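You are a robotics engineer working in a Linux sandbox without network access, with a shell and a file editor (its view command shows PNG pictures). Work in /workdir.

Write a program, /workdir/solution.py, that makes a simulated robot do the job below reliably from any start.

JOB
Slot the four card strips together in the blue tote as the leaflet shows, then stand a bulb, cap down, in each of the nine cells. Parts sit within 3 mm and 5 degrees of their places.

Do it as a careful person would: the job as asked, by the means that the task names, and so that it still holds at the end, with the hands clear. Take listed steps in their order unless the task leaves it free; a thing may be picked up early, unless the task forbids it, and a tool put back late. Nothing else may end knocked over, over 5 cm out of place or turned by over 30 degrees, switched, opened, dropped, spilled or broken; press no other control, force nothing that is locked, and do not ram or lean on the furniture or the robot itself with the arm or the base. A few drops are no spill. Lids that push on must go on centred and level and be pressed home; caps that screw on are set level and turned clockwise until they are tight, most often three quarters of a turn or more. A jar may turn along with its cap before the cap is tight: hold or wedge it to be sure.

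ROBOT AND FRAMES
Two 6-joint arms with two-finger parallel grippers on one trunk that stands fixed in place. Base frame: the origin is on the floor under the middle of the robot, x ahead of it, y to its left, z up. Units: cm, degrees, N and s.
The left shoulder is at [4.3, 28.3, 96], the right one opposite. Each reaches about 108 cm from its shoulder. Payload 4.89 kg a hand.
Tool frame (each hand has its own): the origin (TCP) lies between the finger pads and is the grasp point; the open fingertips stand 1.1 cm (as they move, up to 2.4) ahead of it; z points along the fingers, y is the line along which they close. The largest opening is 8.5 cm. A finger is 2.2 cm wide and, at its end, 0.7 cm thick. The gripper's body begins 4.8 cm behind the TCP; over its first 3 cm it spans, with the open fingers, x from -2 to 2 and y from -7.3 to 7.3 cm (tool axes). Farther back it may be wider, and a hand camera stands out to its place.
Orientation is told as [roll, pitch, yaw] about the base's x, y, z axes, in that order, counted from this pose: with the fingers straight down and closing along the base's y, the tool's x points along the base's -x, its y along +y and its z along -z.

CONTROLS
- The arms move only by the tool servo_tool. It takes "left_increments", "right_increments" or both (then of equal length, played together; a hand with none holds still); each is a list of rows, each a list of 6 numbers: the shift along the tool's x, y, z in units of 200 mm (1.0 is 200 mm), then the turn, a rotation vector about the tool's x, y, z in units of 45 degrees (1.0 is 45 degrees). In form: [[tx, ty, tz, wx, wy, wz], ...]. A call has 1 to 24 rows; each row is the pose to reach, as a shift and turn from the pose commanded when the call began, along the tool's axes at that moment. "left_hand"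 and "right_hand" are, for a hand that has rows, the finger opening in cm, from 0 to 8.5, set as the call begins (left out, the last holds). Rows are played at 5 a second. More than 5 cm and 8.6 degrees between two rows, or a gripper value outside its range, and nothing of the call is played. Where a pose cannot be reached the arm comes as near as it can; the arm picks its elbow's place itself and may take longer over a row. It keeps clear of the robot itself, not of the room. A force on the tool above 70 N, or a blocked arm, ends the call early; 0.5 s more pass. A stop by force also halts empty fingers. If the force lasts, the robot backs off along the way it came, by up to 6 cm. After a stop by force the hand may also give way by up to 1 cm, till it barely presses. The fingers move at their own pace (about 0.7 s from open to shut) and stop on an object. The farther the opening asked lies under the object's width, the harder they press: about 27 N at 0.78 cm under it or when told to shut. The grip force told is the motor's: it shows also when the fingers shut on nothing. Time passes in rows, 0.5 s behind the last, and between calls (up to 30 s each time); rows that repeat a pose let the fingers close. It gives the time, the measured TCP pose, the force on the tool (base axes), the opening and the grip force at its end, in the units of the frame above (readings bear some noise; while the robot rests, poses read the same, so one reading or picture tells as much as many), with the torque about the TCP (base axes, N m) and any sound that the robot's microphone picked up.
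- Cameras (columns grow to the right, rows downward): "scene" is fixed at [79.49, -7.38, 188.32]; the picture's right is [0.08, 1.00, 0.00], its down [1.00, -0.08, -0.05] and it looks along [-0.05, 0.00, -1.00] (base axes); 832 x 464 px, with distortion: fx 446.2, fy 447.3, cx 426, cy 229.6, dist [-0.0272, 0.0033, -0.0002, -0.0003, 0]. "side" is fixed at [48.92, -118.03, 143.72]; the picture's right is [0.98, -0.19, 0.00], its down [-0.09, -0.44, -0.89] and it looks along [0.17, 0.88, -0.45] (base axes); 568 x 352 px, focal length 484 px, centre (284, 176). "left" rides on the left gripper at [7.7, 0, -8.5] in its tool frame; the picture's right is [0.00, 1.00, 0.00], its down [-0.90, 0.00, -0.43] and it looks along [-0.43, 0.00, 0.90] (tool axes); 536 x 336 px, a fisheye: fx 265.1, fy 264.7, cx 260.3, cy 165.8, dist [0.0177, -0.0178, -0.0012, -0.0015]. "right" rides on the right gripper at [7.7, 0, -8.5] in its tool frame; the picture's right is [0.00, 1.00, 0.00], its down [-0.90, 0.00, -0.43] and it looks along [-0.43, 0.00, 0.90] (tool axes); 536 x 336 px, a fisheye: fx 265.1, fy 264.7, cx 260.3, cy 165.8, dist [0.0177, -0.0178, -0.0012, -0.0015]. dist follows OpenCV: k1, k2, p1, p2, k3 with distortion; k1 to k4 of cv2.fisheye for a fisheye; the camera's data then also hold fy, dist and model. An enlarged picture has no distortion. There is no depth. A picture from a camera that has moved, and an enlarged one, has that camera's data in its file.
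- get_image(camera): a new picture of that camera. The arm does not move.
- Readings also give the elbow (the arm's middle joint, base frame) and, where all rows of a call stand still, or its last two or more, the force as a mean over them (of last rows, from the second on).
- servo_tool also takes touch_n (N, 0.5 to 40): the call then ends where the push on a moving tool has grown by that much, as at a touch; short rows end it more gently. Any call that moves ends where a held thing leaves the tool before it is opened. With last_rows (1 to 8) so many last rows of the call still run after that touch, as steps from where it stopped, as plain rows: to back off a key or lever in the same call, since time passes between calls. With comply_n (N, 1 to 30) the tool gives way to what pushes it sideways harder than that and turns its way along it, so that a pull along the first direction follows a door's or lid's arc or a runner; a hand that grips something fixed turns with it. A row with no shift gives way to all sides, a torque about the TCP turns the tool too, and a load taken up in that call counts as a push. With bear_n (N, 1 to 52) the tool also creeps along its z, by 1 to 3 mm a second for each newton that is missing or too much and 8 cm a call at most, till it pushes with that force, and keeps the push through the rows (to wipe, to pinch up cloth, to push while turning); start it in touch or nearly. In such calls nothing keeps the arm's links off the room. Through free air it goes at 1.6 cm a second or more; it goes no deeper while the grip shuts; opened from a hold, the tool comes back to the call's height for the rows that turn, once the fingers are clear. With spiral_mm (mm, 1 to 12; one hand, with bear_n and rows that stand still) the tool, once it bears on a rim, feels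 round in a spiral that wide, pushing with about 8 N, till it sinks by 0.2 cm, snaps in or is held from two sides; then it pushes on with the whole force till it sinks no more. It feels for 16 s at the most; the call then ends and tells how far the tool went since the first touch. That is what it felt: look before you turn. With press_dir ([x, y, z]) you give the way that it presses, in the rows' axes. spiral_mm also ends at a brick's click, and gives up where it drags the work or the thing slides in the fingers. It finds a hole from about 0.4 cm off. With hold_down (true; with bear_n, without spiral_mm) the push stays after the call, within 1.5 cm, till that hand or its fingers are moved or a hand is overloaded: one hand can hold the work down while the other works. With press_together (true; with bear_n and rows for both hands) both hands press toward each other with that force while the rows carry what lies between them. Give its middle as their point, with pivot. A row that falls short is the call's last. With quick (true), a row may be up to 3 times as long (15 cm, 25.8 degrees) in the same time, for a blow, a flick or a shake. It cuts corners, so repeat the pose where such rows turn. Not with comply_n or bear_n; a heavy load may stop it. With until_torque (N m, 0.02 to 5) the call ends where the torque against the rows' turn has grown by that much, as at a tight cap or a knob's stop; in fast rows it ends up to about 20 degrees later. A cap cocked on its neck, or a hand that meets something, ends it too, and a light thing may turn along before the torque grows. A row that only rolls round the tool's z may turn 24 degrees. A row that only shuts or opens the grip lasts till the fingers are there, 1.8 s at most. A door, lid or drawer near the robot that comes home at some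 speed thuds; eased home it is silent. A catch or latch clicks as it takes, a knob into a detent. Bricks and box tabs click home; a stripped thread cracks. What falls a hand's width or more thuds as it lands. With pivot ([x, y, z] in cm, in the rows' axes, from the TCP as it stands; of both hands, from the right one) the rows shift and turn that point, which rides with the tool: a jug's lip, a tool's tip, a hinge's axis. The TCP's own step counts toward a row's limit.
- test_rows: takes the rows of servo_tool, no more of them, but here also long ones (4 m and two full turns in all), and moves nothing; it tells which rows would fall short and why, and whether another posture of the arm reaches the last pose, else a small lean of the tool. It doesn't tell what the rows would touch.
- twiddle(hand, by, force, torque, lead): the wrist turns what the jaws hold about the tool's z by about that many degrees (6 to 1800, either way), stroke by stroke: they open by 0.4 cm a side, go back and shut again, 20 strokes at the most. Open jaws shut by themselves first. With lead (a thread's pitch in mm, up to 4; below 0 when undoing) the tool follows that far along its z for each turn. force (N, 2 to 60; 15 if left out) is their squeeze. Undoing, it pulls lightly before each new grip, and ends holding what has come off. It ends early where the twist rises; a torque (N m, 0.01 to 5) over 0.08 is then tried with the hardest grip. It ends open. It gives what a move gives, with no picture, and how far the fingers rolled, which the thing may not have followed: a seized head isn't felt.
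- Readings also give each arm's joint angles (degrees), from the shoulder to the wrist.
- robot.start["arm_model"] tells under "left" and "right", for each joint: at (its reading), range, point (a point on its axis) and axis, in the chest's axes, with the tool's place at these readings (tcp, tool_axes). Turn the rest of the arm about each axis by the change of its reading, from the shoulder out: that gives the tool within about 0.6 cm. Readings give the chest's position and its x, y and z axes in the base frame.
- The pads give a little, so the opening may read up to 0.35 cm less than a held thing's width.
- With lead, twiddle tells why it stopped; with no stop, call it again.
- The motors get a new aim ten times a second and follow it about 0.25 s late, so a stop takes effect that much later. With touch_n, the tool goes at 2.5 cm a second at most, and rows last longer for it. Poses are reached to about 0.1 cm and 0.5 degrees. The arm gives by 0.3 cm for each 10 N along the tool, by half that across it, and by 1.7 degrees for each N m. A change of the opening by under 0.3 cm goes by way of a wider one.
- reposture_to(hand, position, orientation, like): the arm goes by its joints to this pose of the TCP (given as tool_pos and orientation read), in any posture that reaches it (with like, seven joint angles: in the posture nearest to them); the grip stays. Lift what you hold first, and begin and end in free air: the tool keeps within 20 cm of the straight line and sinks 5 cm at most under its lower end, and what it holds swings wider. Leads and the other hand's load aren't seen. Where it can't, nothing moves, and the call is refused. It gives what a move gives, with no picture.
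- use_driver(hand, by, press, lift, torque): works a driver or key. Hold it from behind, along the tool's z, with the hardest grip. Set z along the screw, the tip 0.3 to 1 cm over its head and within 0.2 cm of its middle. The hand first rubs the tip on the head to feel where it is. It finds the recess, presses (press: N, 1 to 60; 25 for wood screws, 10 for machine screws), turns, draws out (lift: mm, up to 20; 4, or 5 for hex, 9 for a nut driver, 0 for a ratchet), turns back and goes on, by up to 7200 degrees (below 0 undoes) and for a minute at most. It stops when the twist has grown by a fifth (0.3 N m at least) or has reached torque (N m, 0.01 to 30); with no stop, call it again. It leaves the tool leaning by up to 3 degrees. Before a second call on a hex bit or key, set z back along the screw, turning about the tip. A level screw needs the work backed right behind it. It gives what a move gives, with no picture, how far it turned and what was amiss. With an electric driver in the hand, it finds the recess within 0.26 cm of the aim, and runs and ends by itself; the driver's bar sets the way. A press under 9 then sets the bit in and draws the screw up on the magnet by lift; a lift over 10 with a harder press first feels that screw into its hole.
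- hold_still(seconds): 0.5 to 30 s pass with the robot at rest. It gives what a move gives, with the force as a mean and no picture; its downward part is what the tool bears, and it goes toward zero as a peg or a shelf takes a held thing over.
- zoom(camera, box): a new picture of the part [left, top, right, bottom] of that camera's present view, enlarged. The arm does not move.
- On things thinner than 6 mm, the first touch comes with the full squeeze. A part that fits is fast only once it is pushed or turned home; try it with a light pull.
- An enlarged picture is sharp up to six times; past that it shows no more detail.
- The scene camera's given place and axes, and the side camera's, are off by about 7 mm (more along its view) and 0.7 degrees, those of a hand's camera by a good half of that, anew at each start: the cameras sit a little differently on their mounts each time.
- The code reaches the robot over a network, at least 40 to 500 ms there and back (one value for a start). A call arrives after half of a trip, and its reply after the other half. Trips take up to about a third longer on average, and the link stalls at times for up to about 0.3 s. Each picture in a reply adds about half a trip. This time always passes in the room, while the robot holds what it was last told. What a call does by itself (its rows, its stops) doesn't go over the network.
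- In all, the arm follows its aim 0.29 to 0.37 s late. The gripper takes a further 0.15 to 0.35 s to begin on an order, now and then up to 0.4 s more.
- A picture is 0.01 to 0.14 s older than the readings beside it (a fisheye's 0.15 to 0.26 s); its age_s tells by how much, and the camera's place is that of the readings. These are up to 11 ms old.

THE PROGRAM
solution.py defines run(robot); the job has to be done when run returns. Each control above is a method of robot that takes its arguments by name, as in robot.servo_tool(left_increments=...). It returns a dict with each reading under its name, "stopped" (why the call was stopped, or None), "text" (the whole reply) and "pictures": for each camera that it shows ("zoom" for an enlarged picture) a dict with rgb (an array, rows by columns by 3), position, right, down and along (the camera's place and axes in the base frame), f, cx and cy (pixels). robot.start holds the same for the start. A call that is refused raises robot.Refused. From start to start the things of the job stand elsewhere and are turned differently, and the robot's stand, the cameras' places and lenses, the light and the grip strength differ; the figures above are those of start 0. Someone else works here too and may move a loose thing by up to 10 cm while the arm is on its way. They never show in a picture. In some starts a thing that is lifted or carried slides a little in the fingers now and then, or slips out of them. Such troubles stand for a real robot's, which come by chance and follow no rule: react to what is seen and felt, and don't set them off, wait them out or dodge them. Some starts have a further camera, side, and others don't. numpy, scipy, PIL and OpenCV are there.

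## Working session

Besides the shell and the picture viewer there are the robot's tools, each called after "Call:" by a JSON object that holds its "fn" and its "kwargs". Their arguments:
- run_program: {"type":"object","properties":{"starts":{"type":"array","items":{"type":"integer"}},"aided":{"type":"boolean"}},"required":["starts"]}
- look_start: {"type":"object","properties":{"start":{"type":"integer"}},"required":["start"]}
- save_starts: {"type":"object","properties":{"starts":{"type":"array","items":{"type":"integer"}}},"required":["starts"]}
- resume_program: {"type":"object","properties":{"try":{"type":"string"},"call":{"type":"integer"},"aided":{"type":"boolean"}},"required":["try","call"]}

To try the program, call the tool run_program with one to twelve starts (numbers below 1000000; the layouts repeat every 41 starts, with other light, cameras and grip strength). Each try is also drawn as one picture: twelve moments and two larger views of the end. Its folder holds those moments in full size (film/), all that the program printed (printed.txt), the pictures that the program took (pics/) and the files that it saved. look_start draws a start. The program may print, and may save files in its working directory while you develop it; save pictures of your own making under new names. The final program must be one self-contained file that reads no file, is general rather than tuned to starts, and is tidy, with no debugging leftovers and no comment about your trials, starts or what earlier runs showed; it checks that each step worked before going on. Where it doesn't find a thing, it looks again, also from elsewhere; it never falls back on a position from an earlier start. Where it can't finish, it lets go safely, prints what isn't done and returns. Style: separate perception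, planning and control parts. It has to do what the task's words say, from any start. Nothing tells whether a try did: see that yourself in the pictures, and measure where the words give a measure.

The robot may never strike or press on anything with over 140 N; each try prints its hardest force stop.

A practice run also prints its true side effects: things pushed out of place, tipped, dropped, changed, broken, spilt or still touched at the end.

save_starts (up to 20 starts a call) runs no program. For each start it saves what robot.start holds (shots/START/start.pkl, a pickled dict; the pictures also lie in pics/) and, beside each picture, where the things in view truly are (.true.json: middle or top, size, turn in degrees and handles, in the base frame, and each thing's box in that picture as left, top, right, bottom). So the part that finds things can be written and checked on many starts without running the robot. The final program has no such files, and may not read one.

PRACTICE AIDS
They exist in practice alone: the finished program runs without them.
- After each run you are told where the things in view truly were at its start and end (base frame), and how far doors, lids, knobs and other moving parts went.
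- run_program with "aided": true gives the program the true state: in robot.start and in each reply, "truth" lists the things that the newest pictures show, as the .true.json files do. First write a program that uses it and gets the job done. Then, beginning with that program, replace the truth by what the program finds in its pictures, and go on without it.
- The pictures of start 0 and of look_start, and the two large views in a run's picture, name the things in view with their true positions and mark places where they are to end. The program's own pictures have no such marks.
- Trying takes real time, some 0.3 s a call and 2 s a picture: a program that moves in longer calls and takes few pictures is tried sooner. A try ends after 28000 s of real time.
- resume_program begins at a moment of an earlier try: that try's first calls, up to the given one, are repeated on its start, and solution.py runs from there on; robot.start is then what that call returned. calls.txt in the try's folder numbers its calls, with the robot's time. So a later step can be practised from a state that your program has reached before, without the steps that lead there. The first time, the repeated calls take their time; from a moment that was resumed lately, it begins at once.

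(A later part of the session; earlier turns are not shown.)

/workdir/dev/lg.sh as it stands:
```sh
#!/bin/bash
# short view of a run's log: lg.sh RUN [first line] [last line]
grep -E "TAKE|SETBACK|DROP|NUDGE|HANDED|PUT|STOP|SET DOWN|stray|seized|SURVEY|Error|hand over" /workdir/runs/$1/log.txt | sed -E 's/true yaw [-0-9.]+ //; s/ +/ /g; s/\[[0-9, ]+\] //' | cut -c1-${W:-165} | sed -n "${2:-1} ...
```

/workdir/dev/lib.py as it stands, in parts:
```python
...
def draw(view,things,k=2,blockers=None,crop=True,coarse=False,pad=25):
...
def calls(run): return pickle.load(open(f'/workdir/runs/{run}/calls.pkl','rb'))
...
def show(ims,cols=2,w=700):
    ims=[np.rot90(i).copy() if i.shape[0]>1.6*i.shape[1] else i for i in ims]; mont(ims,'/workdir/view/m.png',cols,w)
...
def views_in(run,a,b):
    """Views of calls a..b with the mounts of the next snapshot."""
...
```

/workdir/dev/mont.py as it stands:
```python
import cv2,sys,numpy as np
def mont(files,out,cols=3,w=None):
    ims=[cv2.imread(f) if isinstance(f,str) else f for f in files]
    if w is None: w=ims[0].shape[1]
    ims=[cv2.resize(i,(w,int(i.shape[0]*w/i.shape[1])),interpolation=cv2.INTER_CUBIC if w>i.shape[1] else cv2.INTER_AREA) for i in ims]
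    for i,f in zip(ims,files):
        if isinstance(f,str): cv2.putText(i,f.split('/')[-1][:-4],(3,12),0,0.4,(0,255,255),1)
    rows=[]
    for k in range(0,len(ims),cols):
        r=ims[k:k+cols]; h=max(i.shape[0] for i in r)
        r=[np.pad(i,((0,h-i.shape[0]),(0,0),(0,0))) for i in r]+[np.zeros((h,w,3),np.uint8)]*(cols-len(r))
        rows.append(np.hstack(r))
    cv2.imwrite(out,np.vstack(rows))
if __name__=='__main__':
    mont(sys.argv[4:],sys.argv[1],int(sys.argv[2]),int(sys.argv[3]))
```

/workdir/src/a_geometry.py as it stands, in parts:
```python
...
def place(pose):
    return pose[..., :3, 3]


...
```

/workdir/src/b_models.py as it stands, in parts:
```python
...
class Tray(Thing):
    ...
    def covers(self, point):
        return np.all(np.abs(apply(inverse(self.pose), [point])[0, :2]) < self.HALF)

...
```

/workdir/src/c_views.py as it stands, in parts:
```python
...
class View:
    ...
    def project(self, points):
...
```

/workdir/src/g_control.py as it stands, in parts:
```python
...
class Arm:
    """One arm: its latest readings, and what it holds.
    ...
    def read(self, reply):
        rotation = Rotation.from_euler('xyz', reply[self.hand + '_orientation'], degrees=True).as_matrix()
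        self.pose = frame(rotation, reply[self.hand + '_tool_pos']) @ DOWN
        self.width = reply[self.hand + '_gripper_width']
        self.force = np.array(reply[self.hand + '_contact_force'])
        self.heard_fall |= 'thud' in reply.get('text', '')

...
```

Call:
{"fn": "run_program", "kwargs": {"starts": [20,22,23,25,27,28,29,30], "aided": true}}

```text
start 20: the program ran to its end; ended at 977 s after 385 calls; force stops 0; side effects: none; picture: runs/017_start20/film.png
truly, at the start (base frame, cm): divider tote middle [80.7, -0.2, 76.8], turned 87.0 degrees; white partition strip middle [83.2, 31.7, 78.1], turned -2.0 degrees; brown partition strip middle [83.0, 26.7, 78.1], turned -2.0 degrees; white partition strip middle [82.9, 21.7, 78.1], turned -2.0 degrees; brown partition strip middle [82.7, 16.7, 78.1], turned -2.0 degrees; pearl bulb middle [70.0, -48.8, 78.4], turned -41.0 degrees; pearl bulb middle [101.0, -30.5, 78.4], turned -167.0 degrees; pearl bulb middle [65.3, -30.0, 78.4], turned 0.0 degrees; pearl bulb middle [78.2, -48.6, 78.4], turned 77.0 degrees; pearl bulb middle [90.6, -51.2, 78.4], turned 153.0 degrees; pearl bulb middle [92.6, -17.8, 78.4], turned 178.0 degrees; pearl bulb middle [72.5, -16.4, 77.0], turned -77.0 degrees; pearl bulb middle [83.0, -27.3, 79.0], turned -155.0 degrees; pearl bulb middle [86.3, -38.3, 79.0], turned 33.0 degrees; strip holder middle [82.9, 24.2, 75.3], turned -92.0 degrees; bulb carrier middle [82.5, -30.5, 75.4], turned -90.0 degrees
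truly, at the end (base frame, cm): divider tote middle [80.7, -0.1, 76.8], turned 87.0 degrees; white partition strip middle [84.4, -0.3, 77.7], turned -93.0 degrees; brown partition strip middle [80.5, -4.1, 77.7], turned -3.0 degrees; white partition strip middle [77.0, 0.1, 77.7], turned -93.0 degrees; brown partition strip middle [80.8, 3.8, 77.7], turned -3.0 degrees; pearl bulb middle [80.2, -8.1, 78.8], turned 98.0 degrees; pearl bulb middle [88.4, 7.6, 78.8], turned -151.0 degrees; pearl bulb middle [73.3, 0.3, 78.8], turned -31.0 degrees; pearl bulb middle [73.7, 8.2, 78.8], turned 150.0 degrees; pearl bulb middle [81.1, 7.9, 78.8], turned -153.0 degrees; pearl bulb middle [88.1, -0.4, 78.8], turned 148.0 degrees; pearl bulb middle [72.8, -7.7, 78.8], turned -111.0 degrees; pearl bulb middle [80.8, -0.1, 78.8], turned -111.0 degrees; pearl bulb middle [87.6, -8.4, 78.8], turned 122.0 degrees
Setback: the right hand lost what it held.
Setback: the right hand lost what it held.
Setback: the right hand lost what it held.
Done: four strips and nine bulbs are in the tote.
calls 385 t 977

start 22: the program ran to its end; ended at 1089 s after 438 calls; force stops 0; side effects: none; picture: runs/017_start22/film.png
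truly, at the start (base frame, cm): divider tote middle [74.9, 11.3, 76.8], turned 177.0 degrees; white partition strip middle [84.7, 49.3, 78.1], turned -23.0 degrees; brown partition strip middle [82.8, 44.7, 78.1], turned -23.0 degrees; white partition strip middle [80.8, 40.1, 78.1], turned -23.0 degrees; brown partition strip middle [78.8, 35.5, 78.1], turned -23.0 degrees; pearl bulb middle [95.0, -9.2, 78.4], turned 26.0 degrees; pearl bulb middle [98.9, -18.1, 78.4], turned 89.0 degrees; pearl bulb middle [78.6, -41.9, 78.4], turned 46.0 degrees; pearl bulb middle [67.5, -22.2, 78.4], turned 133.0 degrees; pearl bulb middle [82.5, -20.5, 79.0], turned 58.0 degrees; pearl bulb middle [82.0, -32.6, 78.4], turned -99.0 degrees; pearl bulb middle [85.9, -5.4, 78.4], turned 168.0 degrees; pearl bulb middle [65.9, -7.9, 78.4], turned -72.0 degrees; pearl bulb middle [70.2, -40.1, 78.4], turned -111.0 degrees; strip holder middle [81.8, 42.4, 75.3], turned -113.0 degrees; bulb carrier middle [82.5, -20.5, 75.4], turned -90.0 degrees
truly, at the end (base frame, cm): divider tote middle [75.0, 11.3, 76.8], turned 177.0 degrees; white partition strip middle [74.9, 7.6, 77.7], turned -3.0 degrees; brown partition strip middle [71.1, 11.5, 77.7], turned -93.0 degrees; white partition strip middle [75.3, 15.0, 77.7], turned -3.0 degrees; brown partition strip middle [79.1, 11.1, 77.7], turned -93.0 degrees; pearl bulb middle [66.7, 4.4, 78.8], turned -40.0 degrees; pearl bulb middle [83.5, 18.2, 78.8], turned 172.0 degrees; pearl bulb middle [75.0, 11.3, 78.8], turned 111.0 degrees; pearl bulb middle [67.5, 19.1, 78.8], turned -123.0 degrees; pearl bulb middle [75.4, 18.8, 78.8], turned -118.0 degrees; pearl bulb middle [82.7, 3.5, 78.8], turned -75.0 degrees; pearl bulb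 middle [83.1, 10.8, 78.8], turned -99.0 degrees; pearl bulb middle [67.0, 11.8, 78.8], turned -41.0 degrees; pearl bulb middle [74.7, 3.9, 78.8], turned -161.0 degrees
Setback: the right hand lost what it held.
Setback: the right hand lost what it held.
Setback: the right hand lost what it held.
Done: four strips and nine bulbs are in the tote.
calls 438 t 1088

start 23: the program ran to its end; ended at 1348 s after 482 calls; force stops 0; side effects: none; picture: runs/017_start23/film.png
truly, at the start (base frame, cm): divider tote middle [74.4, 4.7, 76.8], turned 96.0 degrees; white partition strip middle [71.5, 37.9, 78.1], turned -8.0 degrees; brown partition strip middle [70.8, 32.9, 78.1], turned -8.0 degrees; white partition strip middle [70.1, 28.0, 78.1], turned -8.0 degrees; brown partition strip middle [69.4, 23.0, 78.1], turned -8.0 degrees; pearl bulb middle [77.4, -16.7, 79.0], turned -38.0 degrees; pearl bulb middle [87.3, -44.1, 78.4], turned 170.0 degrees; pearl bulb middle [69.1, -25.2, 79.0], turned -31.0 degrees; pearl bulb middle [80.6, -25.5, 79.0], turned -166.0 degrees; pearl bulb middle [89.4, -16.0, 78.4], turned 179.0 degrees; pearl bulb middle [56.4, -27.9, 78.4], turned 149.0 degrees; pearl bulb middle [55.6, 9.4, 78.4], turned -143.0 degrees; pearl bulb middle [74.0, -13.1, 76.2], turned -59.0 degrees; pearl bulb middle [61.2, -42.1, 78.4], turned -109.0 degrees; strip holder middle [70.5, 30.5, 75.3], turned -98.0 degrees; bulb carrier middle [72.5, -25.5, 75.4], turned -90.0 degrees
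truly, at the end (base frame, cm): divider tote middle [74.7, 4.7, 76.8], turned 96.0 degrees; white partition strip middle [78.4, 5.1, 77.7], turned -84.0 degrees; brown partition strip middle [75.2, 0.8, 77.7], turned 6.0 degrees; white partition strip middle [71.1, 4.3, 77.7], turned -84.0 degrees; brown partition strip middle [74.3, 8.7, 77.7], turned 6.0 degrees; pearl bulb middle [73.9, 12.7, 78.8], turned 115.0 degrees; pearl bulb middle [68.2, -3.9, 78.8], turned -145.0 degrees; pearl bulb middle [82.8, -2.4, 78.8], turned -51.0 degrees; pearl bulb middle [82.0, 5.6, 78.8], turned 117.0 degrees; pearl bulb middle [81.2, 13.4, 78.8], turned 129.0 degrees; pearl bulb middle [66.5, 11.9, 78.8], turned -102.0 degrees; pearl bulb middle [75.5, -3.2, 78.8], turned -96.0 degrees; pearl bulb middle [67.4, 4.0, 78.8], turned -72.0 degrees; pearl bulb middle [74.8, 4.8, 78.8], turned -141.0 degrees
Setback: the left hand lost what it held.
Setback: the right hand lost what it held.
Setback: the right hand lost what it held.
Setback: the right hand lost what it held.
Done: four strips and nine bulbs are in the tote.
calls 482 t 1347

start 25: the program ran to its end; ended at 661 s after 250 calls; force stops 0; side effects: none; picture: runs/017_start25/film.png
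truly, at the start (base frame, cm): divider tote middle [68.9, 1.2, 76.8], turned 95.0 degrees; white partition strip middle [70.1, 35.3, 78.1], turned -20.0 degrees; brown partition strip middle [68.4, 30.6, 78.1], turned -20.0 degrees; white partition strip middle [66.7, 25.9, 78.1], turned -20.0 degrees; brown partition strip middle [65.0, 21.2, 78.1], turned -20.0 degrees; pearl bulb middle [85.8, -21.2, 78.4], turned -94.0 degrees; pearl bulb middle [85.1, -40.1, 78.4], turned 52.0 degrees; pearl bulb middle [71.6, -31.6, 79.0], turned -5.0 degrees; pearl bulb middle [51.1, -8.2, 78.4], turned -117.0 degrees; pearl bulb middle [72.7, -46.4, 78.4], turned 112.0 degrees; pearl bulb middle [81.4, -17.5, 76.2], turned -53.0 degrees; pearl bulb middle [50.8, -24.2, 78.4], turned 14.0 degrees; pearl bulb middle [50.9, -42.8, 78.4], turned 32.0 degrees; pearl bulb middle [64.8, -46.0, 78.4], turned -9.0 degrees; bulb carrier middle [67.5, -30.5, 75.4], turned -90.0 degrees; strip holder middle [67.5, 28.3, 75.3], turned -110.0 degrees
truly, at the end (base frame, cm): divider tote middle [69.0, 1.1, 76.8], turned 95.0 degrees; white partition strip middle [72.7, 1.5, 77.7], turned -85.0 degrees; brown partition strip middle [69.4, -2.8, 77.7], turned 5.0 degrees; white partition strip middle [65.3, 0.9, 77.7], turned -85.0 degrees; brown partition strip middle [68.6, 5.2, 77.7], turned 5.0 degrees; pearl bulb middle [75.7, 9.7, 78.8], turned -13.0 degrees; pearl bulb middle [76.4, 1.8, 78.8], turned 164.0 degrees; pearl bulb middle [77.1, -6.1, 78.8], turned -6.0 degrees; pearl bulb middle [51.1, -8.2, 78.4], turned -117.0 degrees; pearl bulb middle [68.3, 9.0, 78.8], turned -55.0 degrees; pearl bulb middle [82.6, -15.8, 76.0], turned -93.0 degrees; pearl bulb middle [50.8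, -24.2, 78.4], turned 14.0 degrees; pearl bulb middle [50.9, -42.8, 78.4], turned 32.0 degrees; pearl bulb middle [64.8, -46.0, 78.4], turned -9.0 degrees; leaflet middle [99.6, 10.6, 87.3], turned -104.0 degrees; bulb carrier middle [67.5, -30.5, 75.4], turned -90.0 degrees
Setback: the right hand lost what it held.
Setback: the right hand lost what it held.
Setback: the right arm stopped: it fell short.
Setback: the right arm stopped: it fell short.
Setback: the right arm stopped: it fell short.
Setback: the right arm stopped: it fell short.
STOP same setback three times
calls 250 t 661

start 27: the program ran to its end; ended at 1085 s after 407 calls; force stops 0; side effects: bulk bulb is still touched; picture: runs/017_start27/film.png
truly, at the start (base frame, cm): divider tote middle [81.3, 3.5, 76.8], turned 1.0 degrees; white partition strip middle [75.3, 34.5, 78.1], turned 16.0 degrees; brown partition strip middle [76.7, 29.7, 78.1], turned 16.0 degrees; white partition strip middle [78.0, 24.9, 78.1], turned 16.0 degrees; brown partition strip middle [79.3, 20.0, 78.1], turned 16.0 degrees; pearl bulb middle [86.2, -25.9, 79.0], turned -120.0 degrees; pearl bulb middle [99.2, -23.4, 78.4], turned 171.0 degrees; pearl bulb middle [84.4, -39.1, 79.0], turned 6.0 degrees; pearl bulb middle [65.2, -24.8, 76.0], turned -94.0 degrees; pearl bulb middle [82.3, -47.5, 78.4], turned 69.0 degrees; pearl bulb middle [103.1, -47.7, 78.4], turned -3.0 degrees; pearl bulb middle [65.8, -32.9, 76.0], turned 87.0 degrees; pearl bulb middle [64.5, -40.7, 78.4], turned 80.0 degrees; pearl bulb middle [102.0, -36.0, 78.4], turned -158.0 degrees; strip holder middle [77.3, 27.3, 75.3], turned -74.0 degrees; bulb carrier middle [81.0, -30.5, 75.4], turned -89.0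 degrees
truly, at the end (base frame, cm): divider tote middle [81.3, 3.7, 76.8], turned 0.0 degrees; white partition strip middle [81.2, 0.0, 77.7], turned 0.0 degrees; brown partition strip middle [85.3, 3.7, 77.7], turned -90.0 degrees; white partition strip middle [81.2, 7.4, 77.7], turned 0.0 degrees; brown partition strip middle [77.3, 3.6, 77.7], turned 90.0 degrees; pearl bulb middle [73.2, 11.0, 78.8], turned -122.0 degrees; pearl bulb middle [80.3, 4.5, 79.6], turned -150.0 degrees; pearl bulb middle [81.2, 3.6, 87.8], turned -41.0 degrees; pearl bulb middle [89.2, 11.2, 78.8], turned 18.0 degrees; pearl bulb middle [82.3, -47.5, 78.4], turned 69.0 degrees; pearl bulb middle [88.4, 4.5, 80.1], turned 49.0 degrees; pearl bulb middle [81.3, 11.0, 78.8], turned -153.0 degrees; pearl bulb middle [64.5, -40.7, 78.4], turned 80.0 degrees; pearl bulb middle [89.4, -3.6, 78.8], turned -61.0 degrees; strip holder middle [77.3, 27.3, 75.3], turned -74.0 degrees; leaflet middle [112.0, 10.1, 87.3], turned -74.0 degrees
Setback: the right hand lost what it held.
Setback: the right hand lost what it held.
Setback: the bulb does not go into its place.
Setback: the bulb does not go into its place.
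Setback: the bulb does not go into its place.
STOP same setback three times
calls 407 t 1084

start 28: the program ran to its end; ended at 988 s after 412 calls; force stops 0; side effects: none; picture: runs/017_start28/film.png
truly, at the start (base frame, cm): divider tote middle [65.6, 8.9, 76.8], turned -81.0 degrees; white partition strip middle [70.2, 48.9, 78.1], turned -10.0 degrees; brown partition strip middle [69.3, 44.0, 78.1], turned -10.0 degrees; white partition strip middle [68.4, 39.1, 78.1], turned -10.0 degrees; brown partition strip middle [67.5, 34.2, 78.1], turned -10.0 degrees; pearl bulb middle [81.5, -24.3, 79.0], turned -6.0 degrees; pearl bulb middle [91.4, -23.7, 78.4], turned -30.0 degrees; pearl bulb middle [55.2, -31.4, 78.4], turned 145.0 degrees; pearl bulb middle [56.4, -19.3, 78.4], turned -77.0 degrees; pearl bulb middle [85.2, -2.7, 78.4], turned -31.0 degrees; pearl bulb middle [69.6, -22.7, 79.0], turned -43.0 degrees; pearl bulb middle [81.6, -41.1, 78.4], turned -143.0 degrees; pearl bulb middle [86.4, -10.8, 78.4], turned 88.0 degrees; pearl bulb middle [72.6, -38.0, 78.4], turned 47.0 degrees; bulb carrier middle [72.5, -20.5, 75.4], turned -90.0 degrees; strip holder middle [68.8, 41.6, 75.3], turned -100.0 degrees
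truly, at the end (base frame, cm): divider tote middle [65.7, 8.9, 76.8], turned -81.0 degrees; white partition strip middle [69.4, 9.5, 77.7], turned -81.0 degrees; brown partition strip middle [66.4, 5.0, 77.7], turned 9.0 degrees; white partition strip middle [62.1, 8.4, 77.7], turned -81.0 degrees; brown partition strip middle [65.2, 12.9, 77.7], turned 9.0 degrees; pearl bulb middle [74.3, 2.2, 78.8], turned 159.0 degrees; pearl bulb middle [73.0, 10.0, 78.8], turned -63.0 degrees; pearl bulb middle [67.0, 1.1, 78.8], turned -84.0 degrees; pearl bulb middle [57.2, 15.6, 78.8], turned 4.0 degrees; pearl bulb middle [71.8, 18.0, 78.8], turned -19.0 degrees; pearl bulb middle [58.5, 7.7, 78.8], turned -143.0 degrees; pearl bulb middle [65.7, 8.9, 78.8], turned -42.0 degrees; pearl bulb middle [64.5, 16.8, 78.8], turned 135.0 degrees; pearl bulb middle [59.7, -0.2, 78.8], turned 88.0 degrees
Setback: the right hand lost what it held.
Setback: the right hand lost what it held.
Setback: the right hand lost what it held.
Done: four strips and nine bulbs are in the tote.
calls 412 t 988

start 29: the program ran to its end; ended at 1348 s after 508 calls; force stops 0; side effects: none; picture: runs/017_start29/film.png
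truly, at the start (base frame, cm): divider tote middle [87.5, 12.7, 76.8], turned 84.0 degrees; white partition strip middle [81.6, 46.7, 78.1], turned 1.0 degrees; brown partition strip middle [81.6, 41.7, 78.1], turned 1.0 degrees; white partition strip middle [81.7, 36.7, 78.1], turned 1.0 degrees; brown partition strip middle [81.8, 31.7, 78.1], turned 1.0 degrees; pearl bulb middle [88.1, -17.7, 79.0], turned 93.0 degrees; pearl bulb middle [83.6, -38.7, 78.4], turned 109.0 degrees; pearl bulb middle [90.0, -7.9, 78.4], turned 126.0 degrees; pearl bulb middle [66.4, -16.6, 78.4], turned 19.0 degrees; pearl bulb middle [65.7, -4.5, 78.4], turned 144.0 degrees; pearl bulb middle [100.1, -36.8, 78.4], turned -56.0 degrees; pearl bulb middle [106.3, -16.9, 78.4], turned -20.0 degrees; pearl bulb middle [66.8, 9.1, 78.4], turned 82.0 degrees; pearl bulb middle [67.1, -36.2, 78.4], turned 138.0 degrees; strip holder middle [81.7, 39.2, 75.3], turned -89.0 degrees; bulb carrier middle [82.5, -20.5, 75.4], turned -90.0 degrees
truly, at the end (base frame, cm): divider tote middle [87.5, 12.8, 76.8], turned 84.0 degrees; white partition strip middle [83.9, 13.3, 77.7], turned -96.0 degrees; brown partition strip middle [87.1, 8.9, 77.7], turned -6.0 degrees; white partition strip middle [91.2, 12.5, 77.7], turned -96.0 degrees; brown partition strip middle [88.0, 16.8, 77.7], turned -6.0 degrees; pearl bulb middle [94.8, 12.0, 78.8], turned -173.0 degrees; pearl bulb middle [79.4, 5.6, 78.8], turned 169.0 degrees; pearl bulb middle [95.7, 19.9, 78.8], turned 148.0 degrees; pearl bulb middle [87.5, 12.7, 78.8], turned 80.0 degrees; pearl bulb middle [81.1, 21.5, 78.8], turned -119.0 degrees; pearl bulb middle [86.6, 4.8, 78.8], turned 16.0 degrees; pearl bulb middle [93.4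, 5.1, 80.0], turned -7.0 degrees; pearl bulb middle [88.4, 20.7, 78.8], turned -141.0 degrees; pearl bulb middle [80.1, 13.6, 78.8], turned -20.0 degrees; bulb carrier middle [82.5, -20.5, 75.4], turned -90.0 degrees; leaflet middle [115.8, 10.2, 87.3], turned -90.0 degrees
Setback: the left hand lost what it held.
Setback: the right hand lost what it held.
Setback: the left hand lost what it held.
Setback: the thing to be taken is no longer in its place.
Setback: no bulb can be taken.
Setback: no bulb can be taken.
Setback: no bulb can be taken.
STOP same setback three times
calls 508 t 1348

start 30: the program ran to its end; ended at 1456 s after 564 calls; force stops 0; side effects: bulk bulb is still touched; picture: runs/017_start30/film.png
truly, at the start (base frame, cm): divider tote middle [74.0, 15.2, 76.8], turned -178.0 degrees; white partition strip middle [69.0, 51.5, 78.1], turned -7.0 degrees; brown partition strip middle [68.4, 46.6, 78.1], turned -7.0 degrees; white partition strip middle [67.8, 41.6, 78.1], turned -7.0 degrees; brown partition strip middle [67.2, 36.7, 78.1], turned -7.0 degrees; pearl bulb middle [65.4, -30.8, 78.4], turned -171.0 degrees; pearl bulb middle [56.4, 4.3, 78.4], turned 105.0 degrees; pearl bulb middle [55.1, -5.4, 78.4], turned -141.0 degrees; pearl bulb middle [55.7, 17.7, 78.4], turned -39.0 degrees; pearl bulb middle [89.5, -13.2, 78.4], turned -87.0 degrees; pearl bulb middle [87.0, -1.6, 78.4], turned 165.0 degrees; pearl bulb middle [78.5, -2.7, 78.4], turned -61.0 degrees; pearl bulb middle [76.2, -35.4, 78.4], turned 74.0 degrees; pearl bulb middle [56.8, -25.9, 78.4], turned -137.0 degrees; bulb carrier middle [72.5, -15.5, 75.4], turned -90.0 degrees; strip holder middle [68.1, 44.1, 75.3], turned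 -97.0 degrees
truly, at the end (base frame, cm): divider tote middle [74.2, 15.0, 76.8], turned -177.0 degrees; white partition strip middle [74.1, 18.7, 77.7], turned -177.0 degrees; brown partition strip middle [78.3, 15.2, 77.7], turned -87.0 degrees; white partition strip middle [74.5, 11.4, 77.7], turned 3.0 degrees; brown partition strip middle [70.2, 14.9, 77.7], turned -87.0 degrees; pearl bulb middle [74.5, 7.7, 87.7], turned 148.0 degrees; pearl bulb middle [74.3, 15.0, 78.8], turned 109.0 degrees; pearl bulb middle [66.0, 22.1, 78.8], turned -157.0 degrees; pearl bulb middle [76.5, 7.7, 78.8], turned 60.0 degrees; pearl bulb middle [82.3, 15.4, 78.8], turned 117.0 degrees; pearl bulb middle [81.9, 22.7, 78.8], turned 85.0 degrees; pearl bulb middle [73.9, 22.5, 78.8], turned 84.0 degrees; pearl bulb middle [82.6, 8.0, 78.8], turned -151.0 degrees; pearl bulb middle [56.8, -25.9, 78.4], turned -137.0 degrees; bulb carrier middle [72.5, -15.5, 75.4], turned -90.0 degrees; leaflet middle [105.7, 13.6, 87.3], turned -96.0 degrees
Setback: the left hand lost what it held.
Setback: the thing to be taken is no longer in its place.
Setback: the right hand lost what it held.
Setback: the left hand lost what it held.
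Setback: the right hand lost what it held.
Setback: the bulb does not go into its place.
Setback: the bulb does not go into its place.
Setback: the bulb does not go into its place.
STOP same setback three times
calls 564 t 1456
```

```bash
cd /workdir; for s in 25 27 29 30; do echo == $s; W=170 dev/lg.sh 017_start$s | grep -v "seized\|PUT strip\|TAKE.* white\|TAKE.* brown" | sed -E "s/grooves \[.*\] cells/cells/" | awk '/DROP/{f=1} f' | grep -v "PUT bulb" | head -34; done
```

```text
== 25
140 356.4 DROP at 45 of 81 [ 80.94 -19.06 91.64]
141 359.2 SETBACK in put_bulb the right hand lost what it held
155 396.0 SURVEY cells 1 bulbs 8 strips 0
159 414.1 TAKE right Bulb [ 84.06 -30.05 76.45] yaw 151.6 tilt 76.0 err [ 0.05 -0.03 -0.03] tilt 79 [0.13 0.76 0.99] tool tilt 39 lean 38 open 6.5
179 470.4 TAKE right Bulb [ 72.76 -46.37 80.35] yaw 0.0 tilt 0.0 err [ 0.06 0.03 -0.02] tilt 0 [0. 0. 1.25] tool tilt 0 lean 0 open 6.5
199 520.1 TAKE right Bulb [ 71.74 -31.58 80.95] yaw 0.0 tilt 0.0 err [ 0.14 0.02 -0.02] tilt 0 [0. 0. 1.25] tool tilt 0 lean 0 open 6.5
207 537.7 DROP at 27 of 60 [ 73.75 -22.43 91.53]
208 539.4 SETBACK in put_bulb the right hand lost what it held
224 579.4 SURVEY cells 3 bulbs 6 strips 0
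228 601.8 TAKE right Bulb [ 85.23 -29.87 76.46] yaw 158.5 tilt 76.8 err [0.03 0.04 0.01] tilt 79 [0.13 0.76 0.99] tool tilt 40 lean 38 open 6.5
247 657.0 SETBACK in follow the right arm stopped: it fell short
248 658.2 SETBACK in follow the right arm stopped: it fell short
249 659.7 SETBACK in follow the right arm stopped: it fell short
250 661.1 SETBACK in follow the right arm stopped: it fell short
250 661.1 STOP same setback three times
== 27
153 395.7 DROP at 73 of 80 [90.35 0.6 91.8 ]
154 397.8 SETBACK in put_bulb the right hand lost what it held
168 431.9 SURVEY cells 1 bulbs 8 strips 0
172 458.6 TAKE right Bulb [ 63.9 -32.79 76.42] yaw -89.5 tilt 79.1 err [0.03 0.13 0.05] tilt 78 [-0.11 0.62 1.08] tool tilt 50 lean 30 open 5.7
197 526.9 TAKE right Bulb [101.94 -35.92 80.35] yaw 0.0 tilt 0.0 err [-0.06 0.08 -0.02] tilt 0 [-0.27 0.33 1.17] tool tilt 20 lean 20 open 6.5
216 576.2 TAKE right Bulb [ 99.11 -23.35 80.35] yaw 0.0 tilt 0.0 err [-0.09 0.05 -0.02] tilt 0 [-0.2 -0.07 1.23] tool tilt 10 lean 10 open 6.5
225 602.5 DROP at 53 of 58 [81.93 2.36 91.9 ]
226 604.1 SETBACK in put_bulb the right hand lost what it held
239 635.5 SURVEY cells 3 bulbs 6 strips 0
239 635.5 TAKE right Bulb [ 86.16 -25.76 80.95] yaw 0.0 tilt 0.0 err [-0.04 0.14 -0.02] tilt 0 [0. 0. 1.25] tool tilt 0 lean 0 open 6.5
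281 757.5 TAKE right Bulb [ 84.41 -38.98 80.95] yaw 0.0 tilt 0.0 err [ 0.01 0.12 -0.02] tilt 0 [0. 0. 1.25] tool tilt 0 lean 0 open 6.5
322 866.8 SETBACK in put_bulb the bulb does not go into its place
328 881.2 SURVEY cells 4 bulbs 4 strips 0
364 978.2 SETBACK in put_bulb the bulb does not go into its place
371 993.7 SURVEY cells 4 bulbs 4 strips 0
407 1084.5 SETBACK in put_bulb the bulb does not go into its place
407 1084.5 STOP same setback three times
== 29
141 351.4 DROP at 15 of 91 [ 86.9 -15.27 92. ]
142 352.9 SETBACK in put_bulb the left hand lost what it held
154 385.1 SURVEY cells 1 bulbs 8 strips 0
154 385.1 TAKE left Bulb [ 86.93 -14.97 80.95] yaw 0.0 tilt 0.0 err [-0.07 0.03 -0.02] tilt 0 [-0.21 0.37 1.17] tool tilt 20 lean 20 open 6.5
174 442.5 TAKE left Bulb [66.59 8.92 80.35] yaw 0.0 tilt 0.0 err [-0.21 -0.18 -0.02] tilt 0 [0. 0. 1.25] tool tilt 0 lean 0 open 6.5
195 487.0 TAKE right Bulb [106.34 -16.84 80.35] yaw 0.0 tilt 0.0 err [ 0.04 0.06 -0.02] tilt 0 [-0.62 -0.11 1.08] tool tilt 30 lean 30 open 6.5
203 504.2 DROP at 39 of 44 [94.63 2.58 91.66]
204 506.0 SETBACK in put_bulb the right hand lost what it held
219 545.3 SURVEY cells 3 bulbs 6 strips 0
223 564.7 TAKE left Bulb [65.57 -4.5 80.35] yaw 0.0 tilt 0.0 err [-0.13 -0. -0.02] tilt 0 [-0.15 0.4 1.17] tool tilt 20 lean 20 open 6.5
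272 678.1 TAKE left Bulb [ 66.28 -16.69 80.35] yaw 0.0 tilt 0.0 err [-0.12 -0.09 -0.02] tilt 0 [0.15 0.4 1.17] tool tilt 20 lean 20 open 6.5
323 793.3 TAKE left Bulb [ 67.02 -36.3 80.35] yaw 0.0 tilt 0.0 err [-0.08 -0.1 -0.02] tilt 0 [-0.15 0.4 1.17] tool tilt 20 lean 20 open 6.5
332 817.9 DROP at 53 of 206 [ 70.31 -26.66 91.8 ]
333 819.9 SETBACK in put_bulb the left hand lost what it held
346 853.2 SURVEY cells 5 bulbs 4 strips 0
346 853.2 TAKE right Bulb [100.08 -36.83 80.35] yaw 0.0 tilt 0.0 err [-0.02 -0.03 -0.02] tilt 0 [-0.17 0.14 1.23] tool tilt 10 lean 10 open 6.5
368 918.3 TAKE right Bulb [ 83.58 -38.72 80.35] yaw 0.0 tilt 0.0 err [-0.02 -0.02 -0.02] tilt 0 [0. 0. 1.25] tool tilt 0 lean 0 open 6.5
370 927.0 SETBACK in take the thing to be taken is no longer in its place
384 962.4 SURVEY cells 6 bulbs 3 strips 0
388 984.8 TAKE right Bulb [ 79.19 -38.97 76.41] yaw 174.6 tilt 76.5 err [-0.08 -0.08 -0.05] tilt 79 [0. 0.62 1.08] tool tilt 47 lean 30 open 6.5
415 1059.0 TAKE right Bulb [ 93.43 -42.08 76.47] yaw 85.8 tilt 76.3 err [-0.08 -0.03 0. ] tilt 78 [0. 1.23 0.22] tool tilt 4 lean 80 open 6.5
446 1140.1 TAKE right Bulb [ 75.93 -42.09 76.4 ] yaw -58.1 tilt 79.3 err [-0.13 -0.06 0.03] tilt 79 [0. 0.43 1.17] tool tilt 59 lean 20 open 6.5
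475 1216.3 SETBACK in step no bulb can be taken
489 1266.1 SURVEY cells 8 bulbs 1 strips 0
489 1266.1 SETBACK in step no bulb can be taken
503 1318.8 SURVEY cells 8 bulbs 1 strips 0
508 1347.5 SETBACK in step no bulb can be taken
508 1347.5 STOP same setback three times
== 30
274 777.6 DROP at 70 of 131 [85.85 -2.39 91.67]
275 779.0 SETBACK in put_bulb the right hand lost what it held
287 807.1 SURVEY cells 1 bulbs 8 strips 0
291 824.2 TAKE left Bulb [88.13 -1.51 76.46] yaw -155.0 tilt 76.0 err [ 0.14 0.06 -0.02] tilt 79 [-0.13 0.76 0.99] tool tilt 39 lean 38 open 5.7
313 883.1 TAKE left Bulb [78.48 -2.69 80.35] yaw 0.0 tilt 0.0 err [-0.02 0.01 -0.02] tilt 0 [0. 0. 1.25] tool tilt 0 lean 0 open 6.5
333 928.7 TAKE left Bulb [55.94 17.7 80.35] yaw 0.0 tilt 0.0 err [ 0.24 -0. -0.02] tilt 0 [0. 0. 1.25] tool tilt 0 lean 0 open 6.5
342 949.5 DROP at 112 of 150 [75.58 10.73 91.96]
343 950.8 SETBACK in put_bulb the left hand lost what it held
355 977.9 SURVEY cells 3 bulbs 6 strips 0
355 977.9 TAKE right Bulb [ 76.09 -35.28 80.35] yaw 0.0 tilt 0.0 err [-0.11 0.12 -0.02] tilt 0 [-0.04 0.21 1.23] tool tilt 10 lean 10 open 6.5
374 1028.5 TAKE right Bulb [56.56 4.45 80.35] yaw 0.0 tilt 0.0 err [ 0.16 0.15 -0.02] tilt 0 [0. 0. 1.25] tool tilt 0 lean 0 open 6.5
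393 1067.6 TAKE right Bulb [55.17 -5.23 80.35] yaw 0.0 tilt 0.0 err [ 0.07 0.17 -0.02] tilt 0 [0. 0. 1.25] tool tilt 0 lean 0 open 6.5
402 1085.2 DROP at 9 of 96 [55.16 -5.42 90.14]
403 1086.6 SETBACK in put_bulb the right hand lost what it held
417 1119.0 SURVEY cells 5 bulbs 4 strips 0
417 1119.0 TAKE right Bulb [55.19 -5.28 80.35] yaw 0.0 tilt 0.0 err [ 0.09 0.22 -0.02] tilt 0 [0. 0. 1.25] tool tilt 0 lean 0 open 6.5
435 1164.0 TAKE right Bulb [ 65.39 -30.69 80.35] yaw 0.0 tilt 0.0 err [-0.01 0.11 -0.02] tilt 0 [0. 0. 1.25] tool tilt 0 lean 0 open 6.5
477 1256.2 SETBACK in put_bulb the bulb does not go into its place
483 1268.3 SURVEY cells 6 bulbs 2 strips 0
518 1351.6 SETBACK in put_bulb the bulb does not go into its place
525 1367.4 SURVEY cells 6 bulbs 2 strips 0
564 1456.1 SETBACK in put_bulb the bulb does not go into its place
564 1456.1 STOP same setback three times
```

```bash
cd /workdir/dev; for s in 27:239 29:219 30:355; do r=${s%:*}; i=${s#*:}; grep -E "^ *$i .*  Bulb" ../runs/017_start$r/log.txt | grep -v "tilt 0.0" | cut -c1-150; done; sed -n '/^ *228/,$p' ../runs/017_start25/log.txt | cut -c1-170; cat > /tmp/a.py <<'E'
import sys; sys.path.insert(0,'/workdir/dev')
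from lib import *
L=calls('017_start25')
for i in range(243,251):
    n,k,r,_=L[i]
    if n=='servo_tool': print(i,len(k['right_increments']),np.array(k['right_increments'][-1])*Arm.ROW_UNITS,r['right_tool_pos'],r['right_orientation'],r['right_joint angles'],r['right_contact_force'],r['stopped'],r['text'][:0])
print(L[247][2]['text'][-500:])
ims=[]
for run,a,b in (('017_start27',226,239),('017_start29',204,219),('017_start30',343,355)):
    V,w=views_in(run,a,b); c=place(w.tote.pose)
    for v in V[1:3]:
        u=v.project(c+np.array(list(itertools.product((-14,14),(-14,14),(0,9))))); lo=np.maximum(u.min(0),0).astype(int); hi=u.max(0).astype(int)
        ims.append(draw(v,w.bulbs,k=2,crop=False)[2*lo[1]:2*hi[1],2*lo[0]:2*hi[0]].copy())
    print(run,[(t['centre'],t['tilt']) for t in V[1].truth if 'pearl' in t['name'] and t['tilt']>3 and w.tote.covers(np.array(t['centre']))])
show(ims,3,560)
E
python3 /tmp/a.py
```

```text
239  635.5      Bulb [87.64  5.13 81.81] yaw -0.8 tilt 111.6 err [-0.73  2.56  2.44] true yaw 49.0 tilt 29 unsure
239  635.5      Bulb [79.57  5.17 82.04] yaw -28.4 tilt 112.1 err [0.13 2.48 2.39] true yaw -154.0 tilt 32 unsure
219  545.3      Bulb [ 67.3  -36.37  79.17] yaw -150.5 tilt 40.0 err [ 0.8  -1.28 -0.73] true yaw 138.0 tilt 0 unsure
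219  545.3      Bulb [92.85  5.77 81.8 ] yaw 4.9 tilt 116.2 err [-0.7   2.53  2.56] true yaw -10.0 tilt 29 unsure
355  977.9      Bulb [75.92  6.1  80.87] yaw 0.3 tilt 51.6 err [0.01 0.14 0.04] true yaw 50.0 tilt 49 unsure
228  601.8 closer Bulb [ 85.23 -29.87  76.46] yaw 158.5 tilt 76.8 err [0.03 0.04 0.01] true yaw -47.0 tilt 79
228  601.8 TAKE right Bulb [ 85.23 -29.87  76.46] yaw 158.5 tilt 76.8 err [0.03 0.04 0.01] true yaw -47.0 tilt 79 [0.13 0.76 0.99] tool tilt 40 lean 38 open 6.5
231  610.3    fit still_there Globe 0.77 [-0.01  0.01 -0.03  0.    0.    0.  ]
231  610.3   there True Bulb [ 85.22 -29.86  76.43] yaw 158.5 tilt 76.8 err [ 0.02  0.06 -0.02] true yaw -47.0 tilt 79
233  615.5    follow right free left [0.05 0.04 0.07] F [ 0.  -0.6  0.4]
234  617.1   seized 4.84
241  636.1   held 0.93 [-0.01 -0.04 -0.08 -1.36  1.63 -0.  ] Bulb [77.26 -6.18 89.71] yaw 141.9 tilt 2.2 err [ 0.04  0.03 -0.05] true yaw -6.0 tilt 2
241  636.1    slow refit_held 5.7
241  636.1    slow refit_held 5.7
241  636.1    fit check_load Tote 0.94 [ 0.05  0.01 -0.    0.   -0.   -0.04]
241  636.1   check Tote (-1, -1) off [-0.15 -0.03 -0.04 -1.68  1.44  0.05] tray moved [-0.02  0.04 -0.  ]
243  647.5    follow right free left [0.11 0.11 0.02] F [ 0.   0.2 -0.1]
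244  651.4    follow right touched left [-0.07 -0.02 -0.58] F [ 0.3  1.3 -0.9]
247  657.0 SETBACK in follow the right arm stopped: it fell short
248  658.2 SETBACK in follow the right arm stopped: it fell short
249  659.7 SETBACK in follow the right arm stopped: it fell short
250  661.1 SETBACK in follow the right arm stopped: it fell short
250  661.1 STOP same setback three times
243 13 [ 3.75 -0.01  4.7   0.05 -0.24 -0.01] [77.55, -6.73, 84.72] [1.3, -39.1, 141.1] [8.5, 66.8, 0.0, 29.4, 66.5, 63.3, -140.2] [0.0, 0.2, -0.1] None 
244 15 [ 2.27 -0.22  2.76  0.05 -0.24 -0.01] [77.73, -6.6, 81.72] [1.7, -39.5, 140.8] [8.6, 69.0, 0.0, 29.5, 68.3, 63.2, -140.2] [0.3, 1.3, -0.9] stopped in row 15 (right hand): the force on the tool changed by as much as was asked; the commanded pose now lies on the row's line, as far along as the tool got 
245 1 [0. 0. 0. 0. 0. 0.] [77.73, -6.61, 81.72] [1.3, -39.9, 141.0] [8.5, 69.1, 0.0, 29.4, 68.0, 62.8, -140.6] [-0.5, 0.1, 0.2] None 
246 4 [-0.  0. -2.  0.  0.  0.] [78.72, -7.3, 83.2] [1.3, -39.9, 141.1] [7.9, 70.8, 0.0, 23.7, 63.9, 63.1, -141.1] [0.2, -1.4, 0.3] None 
247 6 [ 0.  0. -6.  0.  0.  0.] [80.74, -9.13, 86.57] [1.1, -39.3, 140.9] [6.6, 79.3, 0.0, 1.1, 49.9, 63.9, -142.0] [-0.4, 0.4, 0.3] None 
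248 5 [ 0. -0. -4.  0.  0.  0.] [80.73, -9.35, 86.89] [1.0, -39.3, 141.0] [6.5, 79.1, 0.0, 1.1, 49.7, 63.9, -142.1] [0.5, -0.6, -0.6] None 
249 5 [-0. -0. -4.  0.  0.  0.] [80.94, -9.71, 87.48] [0.5, -39.1, 140.8] [6.1, 76.7, 0.0, 5.2, 51.8, 63.8, -142.0] [0.5, 0.1, -0.4] None 
250 5 [-0. -0. -4.  0.  0.  0.] [81.13, -10.07, 88.03] [0.3, -38.9, 140.8] [5.9, 78.3, 0.0, 1.1, 49.5, 63.8, -142.1] [0.0, 0.0, -0.2] None 
 0.3]
right_torque: [0.02, 0.0, -0.02]
right_gripper_width: 5.21
right_finger_force: 0.1
right_joint angles: [6.6, 79.3, 0.0, 1.1, 49.9, 63.9, -142.0]
right_elbow: [47.38, -36.57, 103.74]
right hand out of reach, approached as far as the arm can: row 4 (row 4: joint 3 at its end (1 is at the shoulder); short by 1.7 cm and 0.0 degrees)
right joints allow a turn about the tool's z of: [310.0, -30.0]
chest position: [-0.0, 0.01, 96.01]
chest axes: [[1.0, 0.0, 0.0], [0.0, 1.0, 0.0], [0.0, 0.0, 1.0]]
017_start27 [([80.3, 4.3, 80.4], 32), ([88.4, 4.4, 80.1], 29)]
017_start29 [([93.4, 5.0, 80.1], 29)]
017_start30 [([75.9, 7.5, 79.6], 49)]
```

View /workdir/view/m.png

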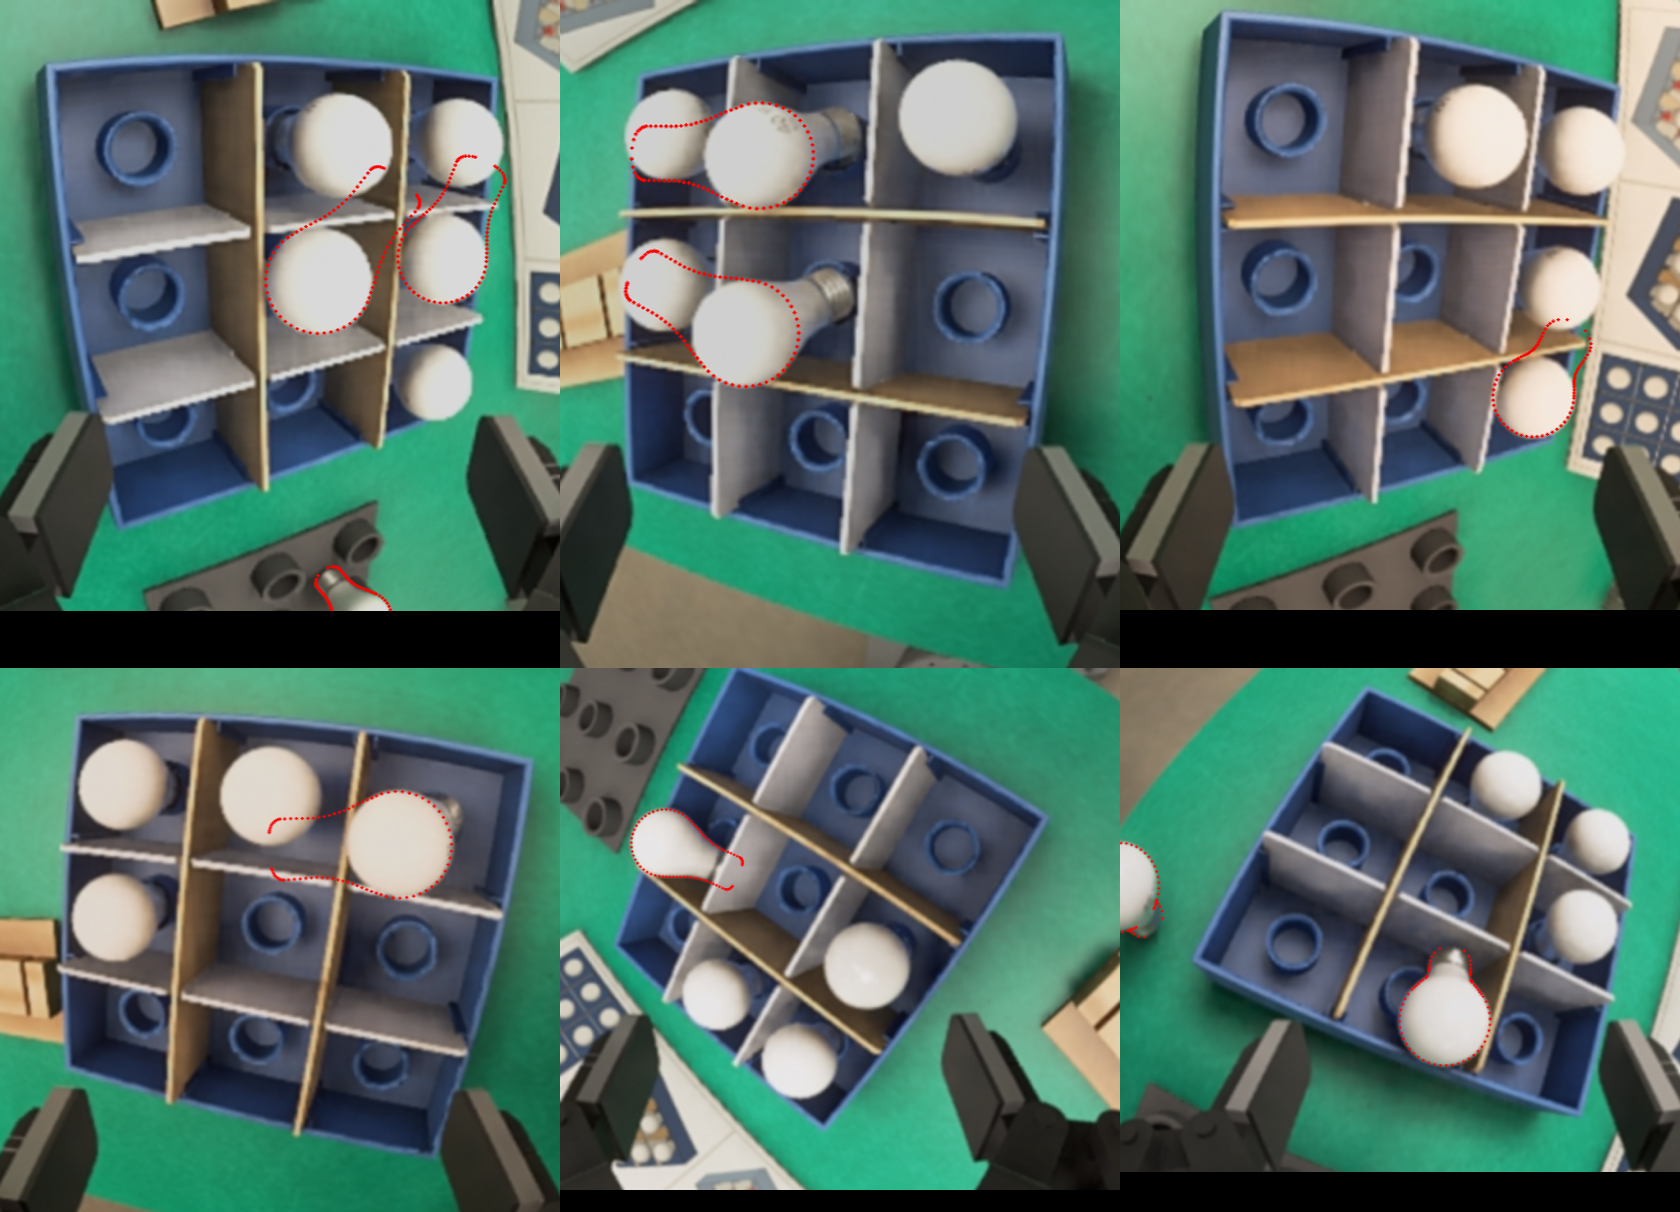

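```bash
cd /workdir/dev; cat > /tmp/a.py <<'E'
import re,glob,numpy as np
n=0
for f in sorted(glob.glob('/workdir/runs/01[0-7]*/log.txt')):
    L=open(f).read().split('\n'); lift=0; what=''; ev=[]; drop=False; t0=0; first=False
    for l in L:
        if 'TAKE' in l: what=l.split()[4]
        if 'seized' in l: lift+=1; t0=float(l.split()[1]); first=True
        if 'DROP' in l: drop=True
        if 'lost what' in l:
            if not drop: ev.append(f'OUT#{lift}{what[0]}+{float(l.split()[1])-t0:.0f}s')
            drop=False
        m=re.search(r'held ([\d.]+) \[(.*?)\]',l)
        if m:
            d=np.array(m.group(2).split(),float)
            if np.linalg.norm(d[:3])>0.42: ev.append(f'{lift}{what[0]}:{d[0]:.1f},{d[2]:.1f},{d[4]:.0f}')
    n+=1
    if ev: print(f.split('/')[-2],lift,' '.join(ev[:9]))
print(n)
E
python3 /tmp/a.py
```

```text
010_start0 0 0w:-0.1,-0.6,0 0b:1.1,0.1,0 0B:0.1,0.5,2
011_start1 0 0B:-0.0,0.9,1
011_start10 0 OUT#0w+88s
011_start36 0 0w:1.4,-0.3,-0
013_start0 8 7b:0.5,-0.0,0
013_start10 9 OUT#4w+3s 9b:-0.1,-0.5,-0
013_start33 7 4w:-0.5,-0.1,-0 5w:0.4,-0.1,-0 5w:-0.1,-0.6,-3 5w:0.2,-0.6,-0 6w:-0.1,1.1,-0
014_start2 3 2w:-0.2,-1.2,-1 2w:-0.0,-0.9,1
014_start26 4 1w:0.1,-0.4,0 3b:-0.9,-0.2,38 3b:2.7,-0.8,-22 3b:0.4,-0.7,-1 4b:-0.3,-2.0,-2
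014_start38 14 11B:0.1,0.7,-0
015_start17 14 OUT#2w+4s 7B:0.5,0.9,4 8B:-0.3,0.7,-2 12B:-0.0,0.9,-0 14B:0.1,1.1,0
015_start2 13 2w:-0.2,-0.7,-0 5B:-0.4,0.4,-2 7B:0.1,0.4,3
015_start20 13 10B:-0.2,0.5,0
015_start26 13 2w:0.1,-0.6,0
017_start20 16 7B:0.3,0.5,2
017_start23 18 OUT#1w+11s 4b:-0.1,-2.9,-0
017_start28 16 5B:-0.2,0.7,1 11B:-0.2,0.4,-0
017_start30 16 OUT#1w+9s 3w:-0.2,-0.4,3 16B:-0.2,0.4,0
40
```

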